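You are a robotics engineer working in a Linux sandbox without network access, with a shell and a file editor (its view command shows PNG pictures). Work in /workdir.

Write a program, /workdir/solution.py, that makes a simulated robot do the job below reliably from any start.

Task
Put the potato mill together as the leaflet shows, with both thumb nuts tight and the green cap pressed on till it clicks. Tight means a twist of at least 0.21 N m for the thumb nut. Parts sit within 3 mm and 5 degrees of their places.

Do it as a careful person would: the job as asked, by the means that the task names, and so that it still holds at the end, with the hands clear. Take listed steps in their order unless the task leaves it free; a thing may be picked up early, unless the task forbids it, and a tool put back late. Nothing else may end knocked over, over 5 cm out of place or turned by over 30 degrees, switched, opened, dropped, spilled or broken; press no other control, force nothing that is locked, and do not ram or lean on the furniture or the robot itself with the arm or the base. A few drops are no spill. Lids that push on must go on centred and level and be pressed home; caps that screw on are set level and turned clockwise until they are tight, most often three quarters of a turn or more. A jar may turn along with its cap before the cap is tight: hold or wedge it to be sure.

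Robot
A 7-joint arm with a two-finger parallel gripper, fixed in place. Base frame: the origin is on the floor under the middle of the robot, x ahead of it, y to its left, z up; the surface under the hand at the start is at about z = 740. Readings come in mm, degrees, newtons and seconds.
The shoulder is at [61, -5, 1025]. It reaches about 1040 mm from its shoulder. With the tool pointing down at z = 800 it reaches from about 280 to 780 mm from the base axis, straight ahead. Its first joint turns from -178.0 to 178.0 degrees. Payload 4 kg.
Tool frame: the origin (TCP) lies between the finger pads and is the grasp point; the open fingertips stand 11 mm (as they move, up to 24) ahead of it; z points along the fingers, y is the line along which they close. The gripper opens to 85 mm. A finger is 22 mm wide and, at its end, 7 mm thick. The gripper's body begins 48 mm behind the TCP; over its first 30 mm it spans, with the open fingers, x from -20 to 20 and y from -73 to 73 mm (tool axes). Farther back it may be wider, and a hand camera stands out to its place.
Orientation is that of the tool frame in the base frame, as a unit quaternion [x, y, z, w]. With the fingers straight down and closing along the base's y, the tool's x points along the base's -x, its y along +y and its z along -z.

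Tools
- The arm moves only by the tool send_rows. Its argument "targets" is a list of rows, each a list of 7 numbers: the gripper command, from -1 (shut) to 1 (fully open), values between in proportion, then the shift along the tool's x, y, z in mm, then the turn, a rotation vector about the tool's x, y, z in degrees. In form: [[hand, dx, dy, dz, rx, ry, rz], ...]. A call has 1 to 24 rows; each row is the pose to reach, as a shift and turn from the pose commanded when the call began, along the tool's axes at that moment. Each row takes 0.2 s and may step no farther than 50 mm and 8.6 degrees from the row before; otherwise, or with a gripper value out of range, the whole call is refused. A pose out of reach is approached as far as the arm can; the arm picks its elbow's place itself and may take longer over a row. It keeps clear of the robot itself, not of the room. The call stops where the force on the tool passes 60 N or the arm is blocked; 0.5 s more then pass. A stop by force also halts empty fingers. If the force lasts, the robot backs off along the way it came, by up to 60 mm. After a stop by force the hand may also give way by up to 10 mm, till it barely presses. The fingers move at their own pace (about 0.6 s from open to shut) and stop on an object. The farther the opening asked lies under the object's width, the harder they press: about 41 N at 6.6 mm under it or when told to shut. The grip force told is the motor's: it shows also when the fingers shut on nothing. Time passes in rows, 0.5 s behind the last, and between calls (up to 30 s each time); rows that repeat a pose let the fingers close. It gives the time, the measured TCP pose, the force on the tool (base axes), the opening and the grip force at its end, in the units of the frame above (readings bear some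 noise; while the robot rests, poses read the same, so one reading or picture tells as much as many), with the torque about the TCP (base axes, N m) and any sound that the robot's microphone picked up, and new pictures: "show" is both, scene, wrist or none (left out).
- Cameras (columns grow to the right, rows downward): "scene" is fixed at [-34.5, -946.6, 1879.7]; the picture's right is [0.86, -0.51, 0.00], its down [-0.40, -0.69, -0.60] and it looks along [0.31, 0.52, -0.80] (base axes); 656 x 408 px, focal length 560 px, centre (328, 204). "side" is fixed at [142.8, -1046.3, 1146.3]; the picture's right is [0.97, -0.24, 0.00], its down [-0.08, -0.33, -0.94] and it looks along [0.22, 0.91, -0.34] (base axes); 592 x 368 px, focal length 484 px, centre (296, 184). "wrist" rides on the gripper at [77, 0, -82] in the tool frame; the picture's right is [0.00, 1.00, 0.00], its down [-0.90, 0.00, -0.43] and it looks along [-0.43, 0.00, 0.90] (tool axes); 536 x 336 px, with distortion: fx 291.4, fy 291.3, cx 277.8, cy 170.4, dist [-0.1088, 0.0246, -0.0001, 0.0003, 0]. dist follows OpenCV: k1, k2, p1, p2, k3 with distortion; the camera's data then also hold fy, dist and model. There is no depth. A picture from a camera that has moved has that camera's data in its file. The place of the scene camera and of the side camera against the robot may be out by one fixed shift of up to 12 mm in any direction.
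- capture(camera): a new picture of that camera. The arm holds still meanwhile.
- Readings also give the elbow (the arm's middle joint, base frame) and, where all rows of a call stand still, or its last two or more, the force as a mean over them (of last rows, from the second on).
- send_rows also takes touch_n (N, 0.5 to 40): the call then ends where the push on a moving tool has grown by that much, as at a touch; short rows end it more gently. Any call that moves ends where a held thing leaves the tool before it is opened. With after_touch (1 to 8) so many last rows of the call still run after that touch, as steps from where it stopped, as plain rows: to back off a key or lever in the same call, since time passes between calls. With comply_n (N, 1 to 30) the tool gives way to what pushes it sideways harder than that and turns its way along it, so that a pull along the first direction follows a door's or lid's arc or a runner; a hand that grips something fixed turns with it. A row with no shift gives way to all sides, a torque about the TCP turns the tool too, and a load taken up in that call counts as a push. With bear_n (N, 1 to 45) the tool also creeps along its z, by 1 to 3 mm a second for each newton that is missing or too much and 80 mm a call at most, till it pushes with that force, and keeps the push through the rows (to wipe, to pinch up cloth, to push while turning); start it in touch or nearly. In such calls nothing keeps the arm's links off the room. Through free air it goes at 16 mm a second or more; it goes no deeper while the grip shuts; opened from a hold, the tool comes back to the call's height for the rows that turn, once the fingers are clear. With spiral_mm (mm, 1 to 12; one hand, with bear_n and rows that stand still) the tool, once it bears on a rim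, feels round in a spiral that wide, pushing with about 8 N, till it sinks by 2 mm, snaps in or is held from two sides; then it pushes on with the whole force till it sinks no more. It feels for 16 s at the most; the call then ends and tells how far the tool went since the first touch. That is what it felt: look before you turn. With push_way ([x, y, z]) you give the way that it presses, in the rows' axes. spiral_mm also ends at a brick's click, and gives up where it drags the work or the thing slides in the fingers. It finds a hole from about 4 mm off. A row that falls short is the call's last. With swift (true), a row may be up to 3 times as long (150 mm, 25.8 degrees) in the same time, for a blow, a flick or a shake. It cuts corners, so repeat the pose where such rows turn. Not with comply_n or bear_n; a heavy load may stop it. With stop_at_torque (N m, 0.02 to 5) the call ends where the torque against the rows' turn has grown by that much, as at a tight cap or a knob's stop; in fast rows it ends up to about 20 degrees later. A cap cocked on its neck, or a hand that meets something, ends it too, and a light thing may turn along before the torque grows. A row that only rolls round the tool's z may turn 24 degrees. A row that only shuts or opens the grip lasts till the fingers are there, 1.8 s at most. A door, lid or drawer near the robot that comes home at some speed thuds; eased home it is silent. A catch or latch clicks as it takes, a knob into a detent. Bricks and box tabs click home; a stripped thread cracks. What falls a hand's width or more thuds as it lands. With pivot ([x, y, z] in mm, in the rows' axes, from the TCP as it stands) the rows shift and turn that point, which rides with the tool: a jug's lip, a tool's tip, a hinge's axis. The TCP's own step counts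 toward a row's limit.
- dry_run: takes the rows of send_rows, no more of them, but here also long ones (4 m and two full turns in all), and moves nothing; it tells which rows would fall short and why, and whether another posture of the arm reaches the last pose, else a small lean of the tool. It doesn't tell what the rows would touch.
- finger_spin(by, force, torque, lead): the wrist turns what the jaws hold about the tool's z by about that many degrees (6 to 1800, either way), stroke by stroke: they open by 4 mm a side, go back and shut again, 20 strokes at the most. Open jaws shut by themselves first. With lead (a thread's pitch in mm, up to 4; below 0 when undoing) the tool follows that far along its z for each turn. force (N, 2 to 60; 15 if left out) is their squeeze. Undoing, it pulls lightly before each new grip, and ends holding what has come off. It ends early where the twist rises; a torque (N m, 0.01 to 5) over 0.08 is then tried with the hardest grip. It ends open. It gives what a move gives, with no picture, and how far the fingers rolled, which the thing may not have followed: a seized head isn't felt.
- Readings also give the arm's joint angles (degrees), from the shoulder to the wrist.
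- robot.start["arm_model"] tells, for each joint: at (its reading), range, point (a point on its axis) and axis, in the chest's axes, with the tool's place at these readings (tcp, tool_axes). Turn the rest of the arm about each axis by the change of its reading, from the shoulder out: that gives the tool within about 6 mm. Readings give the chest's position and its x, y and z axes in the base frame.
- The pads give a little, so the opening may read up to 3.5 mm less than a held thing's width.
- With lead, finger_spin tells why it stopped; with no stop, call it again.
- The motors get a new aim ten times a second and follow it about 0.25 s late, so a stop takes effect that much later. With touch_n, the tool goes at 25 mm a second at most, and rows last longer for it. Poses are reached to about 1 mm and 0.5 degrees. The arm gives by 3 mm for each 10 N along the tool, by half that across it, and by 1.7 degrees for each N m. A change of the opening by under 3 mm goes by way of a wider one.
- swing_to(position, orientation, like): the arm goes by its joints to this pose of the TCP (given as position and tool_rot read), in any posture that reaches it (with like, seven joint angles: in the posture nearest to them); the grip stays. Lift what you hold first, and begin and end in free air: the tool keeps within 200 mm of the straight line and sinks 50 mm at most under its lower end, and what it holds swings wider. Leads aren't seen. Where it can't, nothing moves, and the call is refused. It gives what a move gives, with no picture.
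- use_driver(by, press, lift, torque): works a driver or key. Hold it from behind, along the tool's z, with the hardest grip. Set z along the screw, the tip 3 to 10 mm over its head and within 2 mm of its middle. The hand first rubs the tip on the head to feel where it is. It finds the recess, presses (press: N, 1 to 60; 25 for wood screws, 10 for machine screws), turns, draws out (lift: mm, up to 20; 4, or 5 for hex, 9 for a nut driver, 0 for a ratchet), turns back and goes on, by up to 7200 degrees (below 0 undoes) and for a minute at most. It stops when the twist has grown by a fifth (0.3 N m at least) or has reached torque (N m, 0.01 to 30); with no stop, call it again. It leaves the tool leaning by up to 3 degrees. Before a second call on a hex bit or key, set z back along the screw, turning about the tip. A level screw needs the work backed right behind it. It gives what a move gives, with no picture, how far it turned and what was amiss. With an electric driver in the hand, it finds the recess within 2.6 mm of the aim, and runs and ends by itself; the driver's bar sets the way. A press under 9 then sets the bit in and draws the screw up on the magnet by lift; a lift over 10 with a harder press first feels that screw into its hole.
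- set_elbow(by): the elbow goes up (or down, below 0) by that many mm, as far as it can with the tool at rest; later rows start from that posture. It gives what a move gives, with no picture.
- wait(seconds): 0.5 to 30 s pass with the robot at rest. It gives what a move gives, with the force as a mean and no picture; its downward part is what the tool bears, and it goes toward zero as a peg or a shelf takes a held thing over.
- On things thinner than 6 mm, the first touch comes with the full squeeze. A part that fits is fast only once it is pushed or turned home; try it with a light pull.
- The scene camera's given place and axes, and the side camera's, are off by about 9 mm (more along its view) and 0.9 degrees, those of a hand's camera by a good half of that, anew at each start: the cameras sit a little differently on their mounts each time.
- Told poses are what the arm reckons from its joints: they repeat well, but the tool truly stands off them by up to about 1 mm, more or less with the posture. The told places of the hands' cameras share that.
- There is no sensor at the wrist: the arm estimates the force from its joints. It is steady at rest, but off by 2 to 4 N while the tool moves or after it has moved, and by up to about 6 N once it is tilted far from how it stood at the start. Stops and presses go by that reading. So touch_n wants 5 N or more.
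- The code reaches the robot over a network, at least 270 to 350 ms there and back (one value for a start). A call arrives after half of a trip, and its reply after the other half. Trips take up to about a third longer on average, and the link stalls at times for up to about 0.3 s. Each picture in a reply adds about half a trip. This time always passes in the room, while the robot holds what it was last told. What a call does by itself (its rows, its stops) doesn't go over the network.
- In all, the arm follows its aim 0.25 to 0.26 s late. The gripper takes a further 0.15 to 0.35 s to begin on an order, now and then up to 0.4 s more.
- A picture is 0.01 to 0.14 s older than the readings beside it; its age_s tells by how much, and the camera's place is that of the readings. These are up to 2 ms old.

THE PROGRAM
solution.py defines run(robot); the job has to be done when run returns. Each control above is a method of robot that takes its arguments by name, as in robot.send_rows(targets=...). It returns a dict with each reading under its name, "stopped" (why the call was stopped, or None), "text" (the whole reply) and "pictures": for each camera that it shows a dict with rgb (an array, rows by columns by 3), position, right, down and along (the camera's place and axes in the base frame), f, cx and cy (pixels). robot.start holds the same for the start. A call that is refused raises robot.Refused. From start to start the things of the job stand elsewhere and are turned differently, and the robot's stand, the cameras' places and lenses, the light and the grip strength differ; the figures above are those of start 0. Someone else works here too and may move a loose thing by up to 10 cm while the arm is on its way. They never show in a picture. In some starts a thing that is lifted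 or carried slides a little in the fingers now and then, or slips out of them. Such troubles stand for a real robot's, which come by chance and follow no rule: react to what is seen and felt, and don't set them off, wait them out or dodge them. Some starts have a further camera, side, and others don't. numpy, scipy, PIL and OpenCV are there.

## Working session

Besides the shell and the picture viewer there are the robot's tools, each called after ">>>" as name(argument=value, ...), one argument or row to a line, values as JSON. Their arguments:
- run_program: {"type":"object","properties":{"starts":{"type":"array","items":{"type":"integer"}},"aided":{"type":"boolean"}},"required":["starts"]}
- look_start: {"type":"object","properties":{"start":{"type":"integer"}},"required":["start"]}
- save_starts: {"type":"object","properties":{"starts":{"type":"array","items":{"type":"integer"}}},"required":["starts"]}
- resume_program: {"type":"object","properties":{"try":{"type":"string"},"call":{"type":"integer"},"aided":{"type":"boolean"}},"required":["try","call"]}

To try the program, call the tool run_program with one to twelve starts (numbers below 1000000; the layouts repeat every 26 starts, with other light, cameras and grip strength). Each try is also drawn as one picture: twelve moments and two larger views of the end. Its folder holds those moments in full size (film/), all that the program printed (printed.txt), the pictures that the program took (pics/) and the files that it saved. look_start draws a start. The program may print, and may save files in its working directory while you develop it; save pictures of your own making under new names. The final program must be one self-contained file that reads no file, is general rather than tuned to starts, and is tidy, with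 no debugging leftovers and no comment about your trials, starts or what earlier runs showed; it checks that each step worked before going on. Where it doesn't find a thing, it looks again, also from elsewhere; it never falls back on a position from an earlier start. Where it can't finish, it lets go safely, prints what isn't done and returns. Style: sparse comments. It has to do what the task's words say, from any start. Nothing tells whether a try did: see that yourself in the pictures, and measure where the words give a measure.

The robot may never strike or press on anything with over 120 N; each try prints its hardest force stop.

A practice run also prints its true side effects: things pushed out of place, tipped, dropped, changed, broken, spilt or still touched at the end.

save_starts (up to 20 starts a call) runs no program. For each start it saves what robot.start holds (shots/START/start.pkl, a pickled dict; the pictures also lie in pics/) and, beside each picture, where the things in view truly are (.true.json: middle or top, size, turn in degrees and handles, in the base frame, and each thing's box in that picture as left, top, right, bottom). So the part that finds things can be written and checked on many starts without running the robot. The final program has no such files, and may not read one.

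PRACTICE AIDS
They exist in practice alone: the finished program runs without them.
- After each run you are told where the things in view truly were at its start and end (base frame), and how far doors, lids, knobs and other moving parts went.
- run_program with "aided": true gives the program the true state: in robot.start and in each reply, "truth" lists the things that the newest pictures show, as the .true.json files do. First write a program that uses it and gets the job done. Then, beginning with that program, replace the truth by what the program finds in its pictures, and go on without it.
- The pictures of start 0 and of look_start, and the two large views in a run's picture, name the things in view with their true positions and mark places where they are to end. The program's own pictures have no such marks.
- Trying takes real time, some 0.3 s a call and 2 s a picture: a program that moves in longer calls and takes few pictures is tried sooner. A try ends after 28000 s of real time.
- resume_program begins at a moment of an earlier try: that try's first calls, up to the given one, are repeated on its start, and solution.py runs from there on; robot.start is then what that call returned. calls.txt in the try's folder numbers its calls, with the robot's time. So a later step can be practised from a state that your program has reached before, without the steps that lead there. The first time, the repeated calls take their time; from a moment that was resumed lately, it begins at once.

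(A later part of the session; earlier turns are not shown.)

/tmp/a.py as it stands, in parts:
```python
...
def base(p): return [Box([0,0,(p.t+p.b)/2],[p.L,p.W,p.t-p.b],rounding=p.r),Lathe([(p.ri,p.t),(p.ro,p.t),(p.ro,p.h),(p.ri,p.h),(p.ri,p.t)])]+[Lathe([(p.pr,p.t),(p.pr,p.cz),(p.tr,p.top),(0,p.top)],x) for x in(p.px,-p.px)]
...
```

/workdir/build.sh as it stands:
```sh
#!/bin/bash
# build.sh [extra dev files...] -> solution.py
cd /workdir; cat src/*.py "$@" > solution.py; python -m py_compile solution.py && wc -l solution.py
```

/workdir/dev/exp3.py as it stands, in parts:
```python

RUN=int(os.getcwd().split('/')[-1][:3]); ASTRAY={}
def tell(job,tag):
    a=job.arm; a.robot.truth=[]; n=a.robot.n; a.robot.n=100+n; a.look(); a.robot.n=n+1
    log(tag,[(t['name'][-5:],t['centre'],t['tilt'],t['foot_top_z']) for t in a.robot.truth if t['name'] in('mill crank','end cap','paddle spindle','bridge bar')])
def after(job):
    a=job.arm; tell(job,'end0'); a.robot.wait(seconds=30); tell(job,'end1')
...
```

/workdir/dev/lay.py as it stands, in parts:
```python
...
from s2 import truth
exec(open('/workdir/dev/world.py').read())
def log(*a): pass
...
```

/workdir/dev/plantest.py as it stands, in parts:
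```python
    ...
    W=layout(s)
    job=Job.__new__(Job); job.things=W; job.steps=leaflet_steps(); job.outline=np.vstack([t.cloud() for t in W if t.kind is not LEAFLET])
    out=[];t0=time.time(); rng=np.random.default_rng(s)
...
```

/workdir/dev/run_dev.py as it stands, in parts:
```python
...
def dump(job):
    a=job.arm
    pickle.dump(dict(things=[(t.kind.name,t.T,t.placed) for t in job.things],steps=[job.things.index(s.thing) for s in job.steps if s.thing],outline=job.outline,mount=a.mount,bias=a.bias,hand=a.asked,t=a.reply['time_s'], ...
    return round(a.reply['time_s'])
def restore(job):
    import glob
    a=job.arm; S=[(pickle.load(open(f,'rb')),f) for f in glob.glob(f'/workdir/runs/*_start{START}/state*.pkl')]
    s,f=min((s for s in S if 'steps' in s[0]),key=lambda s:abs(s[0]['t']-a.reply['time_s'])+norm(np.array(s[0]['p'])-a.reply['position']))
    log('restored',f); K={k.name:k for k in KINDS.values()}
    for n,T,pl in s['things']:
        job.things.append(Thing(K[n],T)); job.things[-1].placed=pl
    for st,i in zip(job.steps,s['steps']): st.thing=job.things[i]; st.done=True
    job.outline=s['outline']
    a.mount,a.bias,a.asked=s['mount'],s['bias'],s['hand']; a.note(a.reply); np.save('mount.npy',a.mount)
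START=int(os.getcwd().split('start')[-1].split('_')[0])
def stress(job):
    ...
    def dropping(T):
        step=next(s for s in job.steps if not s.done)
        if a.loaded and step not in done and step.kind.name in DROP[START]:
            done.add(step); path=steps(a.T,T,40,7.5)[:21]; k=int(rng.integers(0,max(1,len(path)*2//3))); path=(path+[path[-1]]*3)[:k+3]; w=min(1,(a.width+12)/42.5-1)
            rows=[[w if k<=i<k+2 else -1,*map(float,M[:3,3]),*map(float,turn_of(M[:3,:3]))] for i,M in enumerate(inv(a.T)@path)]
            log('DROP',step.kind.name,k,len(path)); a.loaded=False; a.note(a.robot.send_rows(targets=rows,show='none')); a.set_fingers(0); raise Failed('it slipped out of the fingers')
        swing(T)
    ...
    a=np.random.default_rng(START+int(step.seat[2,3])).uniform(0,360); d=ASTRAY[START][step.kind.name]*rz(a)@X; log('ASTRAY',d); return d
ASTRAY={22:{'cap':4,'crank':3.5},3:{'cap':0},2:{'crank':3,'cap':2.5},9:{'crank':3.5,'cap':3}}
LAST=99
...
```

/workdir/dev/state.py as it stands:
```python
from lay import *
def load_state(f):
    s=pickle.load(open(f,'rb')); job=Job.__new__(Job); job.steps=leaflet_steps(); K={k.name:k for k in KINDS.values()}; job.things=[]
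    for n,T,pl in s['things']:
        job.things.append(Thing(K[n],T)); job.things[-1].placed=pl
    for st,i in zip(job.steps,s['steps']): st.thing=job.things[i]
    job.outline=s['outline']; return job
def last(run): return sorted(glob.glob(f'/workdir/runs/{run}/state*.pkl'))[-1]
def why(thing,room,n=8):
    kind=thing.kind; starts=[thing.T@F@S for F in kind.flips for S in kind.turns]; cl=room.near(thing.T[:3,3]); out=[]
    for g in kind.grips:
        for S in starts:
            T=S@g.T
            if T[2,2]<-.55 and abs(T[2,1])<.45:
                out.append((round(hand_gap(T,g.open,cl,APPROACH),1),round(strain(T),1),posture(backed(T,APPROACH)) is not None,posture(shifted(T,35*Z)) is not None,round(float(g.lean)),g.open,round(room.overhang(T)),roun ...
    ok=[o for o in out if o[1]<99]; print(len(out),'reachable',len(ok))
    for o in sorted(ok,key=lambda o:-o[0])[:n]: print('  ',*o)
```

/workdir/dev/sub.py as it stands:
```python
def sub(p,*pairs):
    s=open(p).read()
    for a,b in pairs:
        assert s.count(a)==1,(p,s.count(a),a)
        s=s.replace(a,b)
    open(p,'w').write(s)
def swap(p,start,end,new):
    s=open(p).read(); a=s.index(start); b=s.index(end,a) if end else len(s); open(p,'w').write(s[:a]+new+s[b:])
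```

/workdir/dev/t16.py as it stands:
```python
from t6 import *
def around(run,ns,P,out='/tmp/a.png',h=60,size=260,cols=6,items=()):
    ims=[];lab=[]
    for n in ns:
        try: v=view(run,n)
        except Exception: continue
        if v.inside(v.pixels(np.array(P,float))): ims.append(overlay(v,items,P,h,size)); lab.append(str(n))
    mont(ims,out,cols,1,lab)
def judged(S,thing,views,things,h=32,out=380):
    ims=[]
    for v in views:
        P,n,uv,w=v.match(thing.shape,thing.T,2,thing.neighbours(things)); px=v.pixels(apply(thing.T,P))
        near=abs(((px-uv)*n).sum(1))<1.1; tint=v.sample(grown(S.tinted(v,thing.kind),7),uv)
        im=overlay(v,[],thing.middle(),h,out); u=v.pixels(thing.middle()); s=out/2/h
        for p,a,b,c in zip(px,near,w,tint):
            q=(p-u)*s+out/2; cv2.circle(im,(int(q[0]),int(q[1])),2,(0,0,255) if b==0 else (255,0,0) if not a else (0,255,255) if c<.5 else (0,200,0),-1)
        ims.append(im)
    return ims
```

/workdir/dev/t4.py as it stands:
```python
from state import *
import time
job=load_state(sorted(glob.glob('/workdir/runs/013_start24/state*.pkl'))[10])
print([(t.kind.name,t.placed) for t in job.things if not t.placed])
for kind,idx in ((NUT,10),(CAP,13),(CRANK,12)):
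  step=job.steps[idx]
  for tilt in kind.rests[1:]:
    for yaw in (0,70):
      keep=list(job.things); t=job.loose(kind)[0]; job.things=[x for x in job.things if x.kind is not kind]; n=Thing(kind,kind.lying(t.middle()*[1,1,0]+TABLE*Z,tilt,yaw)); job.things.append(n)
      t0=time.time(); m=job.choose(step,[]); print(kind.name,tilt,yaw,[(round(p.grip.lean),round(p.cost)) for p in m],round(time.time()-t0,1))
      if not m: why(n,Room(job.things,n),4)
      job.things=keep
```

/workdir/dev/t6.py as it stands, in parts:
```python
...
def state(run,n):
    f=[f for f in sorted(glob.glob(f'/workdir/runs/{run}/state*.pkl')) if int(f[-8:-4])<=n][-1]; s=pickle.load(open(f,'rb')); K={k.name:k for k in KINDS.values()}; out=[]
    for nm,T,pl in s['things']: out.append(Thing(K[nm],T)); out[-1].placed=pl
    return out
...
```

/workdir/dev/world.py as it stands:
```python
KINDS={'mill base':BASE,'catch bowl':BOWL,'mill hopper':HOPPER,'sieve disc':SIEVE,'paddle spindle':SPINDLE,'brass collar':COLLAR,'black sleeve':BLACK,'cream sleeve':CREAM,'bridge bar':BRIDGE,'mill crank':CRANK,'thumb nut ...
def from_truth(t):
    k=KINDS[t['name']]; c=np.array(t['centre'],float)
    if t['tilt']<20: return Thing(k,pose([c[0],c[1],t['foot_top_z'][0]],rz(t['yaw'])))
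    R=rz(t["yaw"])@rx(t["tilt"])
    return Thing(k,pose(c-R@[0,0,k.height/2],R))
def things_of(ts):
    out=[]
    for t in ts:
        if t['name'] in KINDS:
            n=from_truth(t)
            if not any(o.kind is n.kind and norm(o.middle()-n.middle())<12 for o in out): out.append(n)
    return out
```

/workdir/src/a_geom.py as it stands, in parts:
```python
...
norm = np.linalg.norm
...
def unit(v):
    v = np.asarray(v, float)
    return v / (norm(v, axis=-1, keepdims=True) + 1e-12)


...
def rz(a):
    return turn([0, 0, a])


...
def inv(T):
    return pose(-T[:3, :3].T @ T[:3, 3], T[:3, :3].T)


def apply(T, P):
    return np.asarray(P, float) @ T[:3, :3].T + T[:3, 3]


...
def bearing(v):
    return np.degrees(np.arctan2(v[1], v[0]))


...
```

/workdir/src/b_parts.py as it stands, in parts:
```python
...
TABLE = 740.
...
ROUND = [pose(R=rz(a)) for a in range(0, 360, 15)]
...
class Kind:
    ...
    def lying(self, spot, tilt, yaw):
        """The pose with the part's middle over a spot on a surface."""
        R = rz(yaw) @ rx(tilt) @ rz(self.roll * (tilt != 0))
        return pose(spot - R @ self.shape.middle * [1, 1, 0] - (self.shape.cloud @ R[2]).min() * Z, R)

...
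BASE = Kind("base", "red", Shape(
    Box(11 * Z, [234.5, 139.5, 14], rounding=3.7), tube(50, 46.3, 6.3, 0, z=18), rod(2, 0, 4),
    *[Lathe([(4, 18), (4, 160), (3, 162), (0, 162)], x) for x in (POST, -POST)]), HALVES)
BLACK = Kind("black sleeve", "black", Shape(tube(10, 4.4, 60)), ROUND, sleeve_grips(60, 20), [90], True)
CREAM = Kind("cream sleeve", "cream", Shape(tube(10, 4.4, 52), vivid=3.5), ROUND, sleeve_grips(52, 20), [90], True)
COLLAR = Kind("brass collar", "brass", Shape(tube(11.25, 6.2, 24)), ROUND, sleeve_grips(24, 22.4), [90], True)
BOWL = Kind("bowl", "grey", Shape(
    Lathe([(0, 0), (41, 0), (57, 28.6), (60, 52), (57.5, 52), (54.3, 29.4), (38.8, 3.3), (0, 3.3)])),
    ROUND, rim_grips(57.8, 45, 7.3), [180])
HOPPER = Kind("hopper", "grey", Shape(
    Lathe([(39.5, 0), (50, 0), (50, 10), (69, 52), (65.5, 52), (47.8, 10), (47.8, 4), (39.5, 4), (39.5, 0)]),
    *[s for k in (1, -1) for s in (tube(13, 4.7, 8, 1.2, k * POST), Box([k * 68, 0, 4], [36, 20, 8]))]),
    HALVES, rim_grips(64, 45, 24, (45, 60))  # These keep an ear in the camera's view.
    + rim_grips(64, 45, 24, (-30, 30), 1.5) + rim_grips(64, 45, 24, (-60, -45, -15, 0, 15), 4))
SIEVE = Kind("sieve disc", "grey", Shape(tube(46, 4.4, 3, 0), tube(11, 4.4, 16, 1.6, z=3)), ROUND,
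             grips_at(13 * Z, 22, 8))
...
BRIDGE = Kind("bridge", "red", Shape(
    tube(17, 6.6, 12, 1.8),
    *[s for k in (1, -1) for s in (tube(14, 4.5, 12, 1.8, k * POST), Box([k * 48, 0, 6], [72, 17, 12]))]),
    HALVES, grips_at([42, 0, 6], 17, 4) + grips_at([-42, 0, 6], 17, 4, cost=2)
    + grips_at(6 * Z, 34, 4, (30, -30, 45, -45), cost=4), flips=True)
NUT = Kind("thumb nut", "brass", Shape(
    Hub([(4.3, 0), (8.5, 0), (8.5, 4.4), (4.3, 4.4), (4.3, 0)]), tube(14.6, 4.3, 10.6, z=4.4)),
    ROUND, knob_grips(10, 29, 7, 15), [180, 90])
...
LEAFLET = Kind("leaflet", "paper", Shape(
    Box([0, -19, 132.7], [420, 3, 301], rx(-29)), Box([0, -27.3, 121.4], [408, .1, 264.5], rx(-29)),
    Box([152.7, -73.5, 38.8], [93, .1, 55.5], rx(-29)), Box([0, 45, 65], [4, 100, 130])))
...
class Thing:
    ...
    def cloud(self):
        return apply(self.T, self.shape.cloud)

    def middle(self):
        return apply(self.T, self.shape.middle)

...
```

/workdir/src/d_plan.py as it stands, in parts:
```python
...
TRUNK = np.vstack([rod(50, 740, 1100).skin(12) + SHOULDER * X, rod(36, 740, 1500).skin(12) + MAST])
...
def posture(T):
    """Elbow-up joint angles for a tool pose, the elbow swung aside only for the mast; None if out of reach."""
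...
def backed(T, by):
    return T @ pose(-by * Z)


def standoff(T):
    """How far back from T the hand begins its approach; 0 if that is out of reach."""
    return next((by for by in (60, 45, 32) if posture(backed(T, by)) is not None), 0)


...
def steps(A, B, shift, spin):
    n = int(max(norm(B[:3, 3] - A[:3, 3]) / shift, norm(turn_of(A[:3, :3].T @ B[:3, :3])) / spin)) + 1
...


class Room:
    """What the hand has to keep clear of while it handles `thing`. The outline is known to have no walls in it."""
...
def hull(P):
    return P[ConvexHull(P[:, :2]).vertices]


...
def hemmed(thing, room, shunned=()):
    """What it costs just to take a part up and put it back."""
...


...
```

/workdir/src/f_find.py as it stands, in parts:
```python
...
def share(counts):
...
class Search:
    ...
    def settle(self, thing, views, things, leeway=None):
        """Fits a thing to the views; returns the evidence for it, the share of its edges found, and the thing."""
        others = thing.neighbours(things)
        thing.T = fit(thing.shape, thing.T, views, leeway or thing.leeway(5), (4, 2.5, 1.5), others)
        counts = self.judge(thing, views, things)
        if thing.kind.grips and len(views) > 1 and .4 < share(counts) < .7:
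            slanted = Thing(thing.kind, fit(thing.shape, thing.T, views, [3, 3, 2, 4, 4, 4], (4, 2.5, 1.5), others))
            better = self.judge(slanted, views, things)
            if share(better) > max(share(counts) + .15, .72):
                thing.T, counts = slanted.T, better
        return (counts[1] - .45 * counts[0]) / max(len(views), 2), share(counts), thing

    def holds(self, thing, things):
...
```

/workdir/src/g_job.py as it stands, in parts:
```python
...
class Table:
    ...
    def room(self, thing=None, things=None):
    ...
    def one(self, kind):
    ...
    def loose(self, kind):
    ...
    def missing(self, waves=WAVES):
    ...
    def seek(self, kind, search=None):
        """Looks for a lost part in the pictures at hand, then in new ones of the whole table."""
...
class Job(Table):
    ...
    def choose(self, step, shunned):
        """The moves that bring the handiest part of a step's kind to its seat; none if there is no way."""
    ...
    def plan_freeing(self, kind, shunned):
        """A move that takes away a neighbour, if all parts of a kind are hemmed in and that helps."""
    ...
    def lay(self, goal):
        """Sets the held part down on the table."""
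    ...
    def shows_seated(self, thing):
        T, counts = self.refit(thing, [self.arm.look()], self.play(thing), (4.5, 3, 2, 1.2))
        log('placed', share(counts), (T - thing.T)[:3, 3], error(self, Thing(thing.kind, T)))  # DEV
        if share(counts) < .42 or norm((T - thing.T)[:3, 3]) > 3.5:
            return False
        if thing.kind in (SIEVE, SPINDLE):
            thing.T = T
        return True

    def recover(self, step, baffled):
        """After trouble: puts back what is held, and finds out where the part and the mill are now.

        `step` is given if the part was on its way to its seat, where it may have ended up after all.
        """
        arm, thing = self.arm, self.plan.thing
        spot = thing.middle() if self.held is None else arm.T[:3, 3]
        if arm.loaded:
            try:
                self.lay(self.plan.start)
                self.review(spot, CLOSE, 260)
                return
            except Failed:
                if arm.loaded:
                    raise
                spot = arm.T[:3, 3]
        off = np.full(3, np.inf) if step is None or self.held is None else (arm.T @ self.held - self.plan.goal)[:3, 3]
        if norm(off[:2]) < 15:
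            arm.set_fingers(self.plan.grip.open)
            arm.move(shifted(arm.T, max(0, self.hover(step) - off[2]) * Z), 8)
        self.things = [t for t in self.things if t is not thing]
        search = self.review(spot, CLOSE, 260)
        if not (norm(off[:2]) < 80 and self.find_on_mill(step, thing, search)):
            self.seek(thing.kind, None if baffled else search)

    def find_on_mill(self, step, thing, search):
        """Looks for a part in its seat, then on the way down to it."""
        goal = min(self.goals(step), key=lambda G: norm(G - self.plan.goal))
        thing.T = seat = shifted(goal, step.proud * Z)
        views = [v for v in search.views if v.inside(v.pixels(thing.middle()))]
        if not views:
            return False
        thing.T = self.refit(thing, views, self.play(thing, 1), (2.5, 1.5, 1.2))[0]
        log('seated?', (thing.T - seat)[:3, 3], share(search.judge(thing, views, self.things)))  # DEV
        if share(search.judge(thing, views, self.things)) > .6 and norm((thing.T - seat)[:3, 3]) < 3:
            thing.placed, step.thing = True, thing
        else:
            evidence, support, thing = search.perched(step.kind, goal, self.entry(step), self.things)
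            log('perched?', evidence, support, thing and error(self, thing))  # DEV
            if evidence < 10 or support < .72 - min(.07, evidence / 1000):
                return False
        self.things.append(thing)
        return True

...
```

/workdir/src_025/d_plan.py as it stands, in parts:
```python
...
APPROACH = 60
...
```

```bash
cd /workdir; export OMP_NUM_THREADS=1 OPENBLAS_NUM_THREADS=1; cat > /tmp/e.py <<'E'
import sys,re; sys.path.insert(0,'/workdir/dev')
from sub import *
sub('src/f_find.py',
('''        return (counts[1] - .45 * counts[0]) / max(len(views), 2), share(counts), thing
''','''        favour = 1.12 if thing.kind is NUT and thing.T[2, 2] < -.9 else 1  # On its head it shows an upright nut's edges too.
        return favour * (counts[1] - .45 * counts[0]) / max(len(views), 2), share(counts), thing
'''))
sub('src/g_job.py',
('if share(counts) < .42 or norm','if share(counts) < .5 or norm'),
('''        if not (norm(off[:2]) < 80 and self.find_on_mill(step, thing, search)):
            self.seek(thing.kind, None if baffled else search)

    def find_on_mill(self, step, thing, search):
        """Looks for a part in its seat, then on the way down to it."""
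''','''        near = norm(off[:2])
        if near < 80 and self.find_on_mill(step, thing, search, .6 if near < 6 else .74):
            return
        self.seek(thing.kind, None if baffled else search)
        if near < 80 and thing.kind in self.missing():
            self.find_on_mill(step, thing, search, .6)

    def find_on_mill(self, step, thing, search, least):
        """Looks for a part in its seat, where that share of its edges has to show, then on the way down to it."""
'''),
('self.things)) > .6 and norm((thing.T - seat)','self.things)) > least and norm((thing.T - seat)'))
sub('dev/state.py',("job.outline=s['outline']; return job","outlines(job,s); return job"),('APPROACH),1)','60),1)'),('posture(backed(T,APPROACH)) is not None','standoff(T)'))
sub('dev/plantest.py',('job.outline=np.vstack([t.cloud() for t in W if t.kind is not LEAFLET])','outlines(job)'))
sub('dev/t4.py',('Room(job.things,n)','job.room(n)'))
sub('dev/run_dev.py',("outline=job.outline,","outline=job.outline,surface=job.surface,"),("    job.outline=s['outline']\n","    job.surface=hull(s.get('surface',s['outline'])); job.outline=hull(np.vstack([TRUNK,s['outline']]+[t.cloud() for t in job.things]+[job.one(BASE).middle()+270*S[:3,0] for S in ROUND]))\n"))
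open('dev/lay.py','a').write('''def outlines(job,s={}):
    job.surface=hull(s.get('surface',s.get('outline',np.vstack([t.cloud() for t in job.things if t.kind is not LEAFLET])))); job.followed=[]
    job.outline=hull(np.vstack([TRUNK,job.surface]+[t.cloud() for t in job.things]+[job.one(BASE).middle()+270*S[:3,0] for S in ROUND]))
''')
E
python /tmp/e.py; cat > dev/cover.py <<'E'
# where may a dropped part lie, and is there a plan for it?
from state import *
from scipy.spatial import cKDTree
def cases(seed,n):
    rng=np.random.default_rng(seed); runs=sorted(glob.glob('/workdir/runs/02[345]*')); out=[]
    while len(out)<n:
        r=runs[rng.integers(len(runs))]; F=sorted(glob.glob(r+'/state*.pkl')); f=F[rng.integers(len(F))]; job=load_state(f); step=next((s for s in job.steps if not s.thing),None)
        if step is None or step.kind in (BOWL,HOPPER,BRIDGE) or not job.loose(step.kind): continue
        k=step.kind; t=job.loose(k)[0]; job.things=[x for x in job.things if x.kind is not k or x.placed]; base=job.one(BASE)
        seat=(base.T@step.seat)[:3,3]; p=t.middle()+(seat-t.middle())*min(1,rng.uniform(0,1.3))+rng.normal(0,35,3)
        tilt=rng.choice([90]*4+[0]) if k in (BLACK,CREAM,COLLAR) else rng.choice(k.rests)
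        way=rz(rng.uniform(0,360))@X; roll=rng.uniform(0,120)*(tilt%180!=0); yaw=bearing(way)+rng.normal(0,20)
        tree=cKDTree(np.vstack([x.cloud() for x in job.things])); loc=apply(inv(base.T),p)
        placed=[x.kind for x in job.things if x.placed]; z=TABLE; where='table'
        if SIEVE in placed and norm(loc[:2])<69: z=TABLE+85; where='hopper'; p=base.T[:3,3]+unit((p-base.T[:3,3])*[1,1,0])*rng.uniform(20,38); roll=0
        elif abs(loc[0])<112 and abs(loc[1])<65: z=TABLE+18; where='plate'
        def free(p):
            T=k.lying(np.r_[p[:2],z],tilt,yaw); C=apply(T,k.shape.cloud); C=C[C[:,2]>z+3.2]
            return tree.query(C)[0].min()>3
        if not free(p): continue
        for _ in range(int(roll/2)):
            q=p+2*way; loc=apply(inv(base.T),q)
            if where=='plate' and not(abs(loc[0])<115 and abs(loc[1])<68): z=TABLE; where='table'; p=q+12*way; break
            if not free(q): break
            p=q
        if not free(p) or where=='table' and abs(loc[0])<112 and abs(loc[1])<65: continue
        n_=Thing(k,k.lying(np.r_[p[:2],z],tilt,yaw)); job.things.append(n_); out.append((f,job,step,n_,where,tilt))
    return out
if __name__=='__main__':
    bad=0; C=cases(int(sys.argv[1]),int(sys.argv[2]))
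    for i,(f,job,step,t,where,tilt) in enumerate(C):
        if len(sys.argv)>3 and str(i) not in sys.argv[3:]: continue
        t0=time.time(); h=hemmed(t,job.room(t))
        if h>40: print(i,f[14:-4],t.kind.name,where,tilt,apply(inv(job.one(BASE).T),t.middle()).round(),round(h,1),round(time.time()-t0),flush=True); bad+=h>99
    print('bad',bad,len(C),collections.Counter(c[4] for c in C))
E
(timeout 560 python dev/cover.py 1 100 > /tmp/b1.txt 2>&1 &); timeout 560 python dev/cover.py 2 100 > /tmp/b2.txt 2>&1; sleep 20; cat /tmp/b1.txt /tmp/b2.txt
```

```text
4 024_start29/state0239 thumb nut plate 0 [ 88. -52.  26.] inf 5
8 023_start44/state0239 brass collar plate 90 [-86.  42.  30.] inf 2
18 023_start34/state0201 cream sleeve plate 90 [83. 20. 28.] inf 3
20 024_start30/state0177 cream sleeve table 90 [-97. -93.  10.] inf 3
23 023_start37/state0446 cap hopper 180 [  3. -37.  95.] inf 1
26 025_start47/state0020 black sleeve plate 90 [86. 15. 28.] inf 1
27 025_start50/state0318 thumb nut plate 180 [ 40. -65.  26.] inf 2
32 024_start45/state0379 cap hopper 0 [-5. 25. 95.] inf 3
33 023_start31/state0207 cream sleeve plate 90 [101.  27.  28.] inf 3
41 023_start27/state0201 brass collar plate 90 [-81. -34.  30.] 50.7 2
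47 025_start51/state0163 cream sleeve plate 90 [ 53. -56.  28.] inf 3
65 024_start45/state0202 brass collar plate 90 [-94.  27.  30.] inf 2
76 023_start41/state0154 cream sleeve plate 0 [ 76. -21.  45.] inf 3
79 023_start27/state0156 cream sleeve plate 90 [-55. -32.  28.] inf 2
80 024_start43/state0240 thumb nut plate 90 [ 80. -23.  32.] inf 1
82 023_start31/state0297 thumb nut plate 90 [111.  46.  33.] inf 1
85 023_start32/state0109 sieve disc plate 0 [-69.   9.  29.] inf 2
87 025_start15/state0213 cream sleeve plate 0 [ 45. -61.  44.] inf 3
88 024_start33/state0198 cream sleeve plate 90 [-50. -63.  28.] inf 2
92 024_start43/state0487 cap hopper 180 [-10. -30.  94.] inf 1
bad 19 100 Counter({'table': 63, 'plate': 33, 'hopper': 4})
3 023_start44/state0284 thumb nut hopper 90 [ 13.  28. 100.] inf 1
7 025_start38/state0172 cream sleeve plate 90 [-53.  60.  28.] inf 5
10 025_start50/state0128 spindle plate 97.8 [-53.  40.  27.] inf 1
21 025_start49/state0139 sieve disc table 0 [-46.  87.  10.] inf 2
22 024_start33/state0264 thumb nut hopper 0 [-2. 32. 93.] inf 3
25 025_start8/state0045 black sleeve table 90 [300. 120.  10.] inf 0
27 024_start28/state0020 black sleeve table 0 [-143. -241.   30.] inf 1
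31 024_start40/state0041 black sleeve plate 90 [-78. -24.  28.] inf 1
32 023_start34/state0246 brass collar plate 90 [51. 54. 30.] inf 3
48 024_start40/state0427 cap plate 90 [-73.  -9.  28.] inf 1
52 024_start40/state0427 cap table 180 [-131.    8.   10.] inf 1
63 023_start30/state0020 black sleeve plate 90 [ 97. -19.  28.] inf 1
65 023_start39/state0536 cap hopper 90 [ 20. -27.  95.] inf 1
70 024_start40/state0427 cap hopper 180 [-21.  23.  95.] inf 1
73 025_start8/state0636 sieve disc plate 0 [ 48. -47.  28.] inf 4
88 023_start33/state0042 black sleeve table 90 [-140.  -30.   10.] inf 1
93 024_start32/state0108 sieve disc plate 0 [ 87. -25.  29.] inf 1
99 025_start50/state0318 thumb nut table 0 [141.  36.   7.] inf 4
bad 18 100 Counter({'table': 73, 'plate': 22, 'hopper': 5})
```

```bash
cd /workdir; export OMP_NUM_THREADS=1 OPENBLAS_NUM_THREADS=1; cat > /tmp/e.py <<'E'
import sys,re; sys.path.insert(0,'/workdir/dev')
from sub import *
sub('dev/run_dev.py',('max(1,len(path)*2//3)','max(1,len(path))'))
swap('dev/run_dev.py','ASTRAY={22',None,'''ASTRAY={}
LAST=99
_late=('brass collar','thumb nut','cap','crank','bridge'); _mid=('cream sleeve','spindle','brass collar','thumb nut','cap'); _early=('black sleeve','bowl','hopper','sieve disc','thumb nut','crank')
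DROP={1:_late,3:_late,5:_late,9:_late,12:_mid,14:_mid,16:_mid,23:_mid,17:_early,19:_early,20:_early,13:_late}
''')
E
python /tmp/e.py; (timeout 500 python dev/plantest.py no 23 10 11 18 > /tmp/pt.txt 2>&1 &); timeout 400 python dev/t4.py; cat > /tmp/t.py <<'E'
import sys; sys.path.insert(0,'/workdir/dev')
from state import *
for run,i in (('025_start7',8),('024_start30',7)):
    job=load_state(last(run)); step=job.steps[i]; t0=time.time(); print(run,[hemmed(t,job.room(t)) for t in job.loose(step.kind)],job.plan_freeing(step.kind,[]),[(round(p.grip.lean),round(p.cost)) for p in job.choose(step,[])],time.time()-t0)
E
python /tmp/t.py; cat /tmp/pt.txt
```

```text
[('base', False), ('leaflet', False), ('parts stand', False), ('cap', False), ('thumb nut', False), ('thumb nut', False), ('crank', False)]
thumb nut 180 0 [(-135, 13), (-54, 30)] 3.5
thumb nut 180 70 [(-135, 14), (-54, 30)] 3.7
thumb nut 90 0 [(-90, 6), (45, 16)] 1.5
thumb nut 90 70 [(-90, 8), (45, 16)] 1.3
cap 180 0 [(-135, 12), (-54, 18)] 3.5
cap 180 70 [(-135, 12), (-54, 18)] 4.0
cap 90 0 [(-36, 13)] 0.0
cap 90 70 [(-54, 14)] 0.1
crank 90 0 [(52, 46), (0, 3)] 1.5
crank 90 70 [(0, 5), (-38, 30)] 1.0
crank -90 0 [(0, 2), (-52, 57)] 0.8
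crank -90 70 [(0, 2), (-52, 57)] 1.0
025_start7 [inf] None [(0, 45), (45, 16)] 34.997217893600464
024_start30 [inf] None [(-114, 34), (-45, 15)] 64.10955834388733
23 CLEAR-cap/2 crea:-78/7>-45/22 18
10 blac:-90/11>-45/17(11s) spin:-114/22>-51/15>0/0(53s) 68
11 crea:102/7>45/20>0/3(26s) 33
```

```bash
cd /workdir; ./build.sh dev/hook.py dev/world.py dev/run_dev.py
```

```text
1902 solution.py
```

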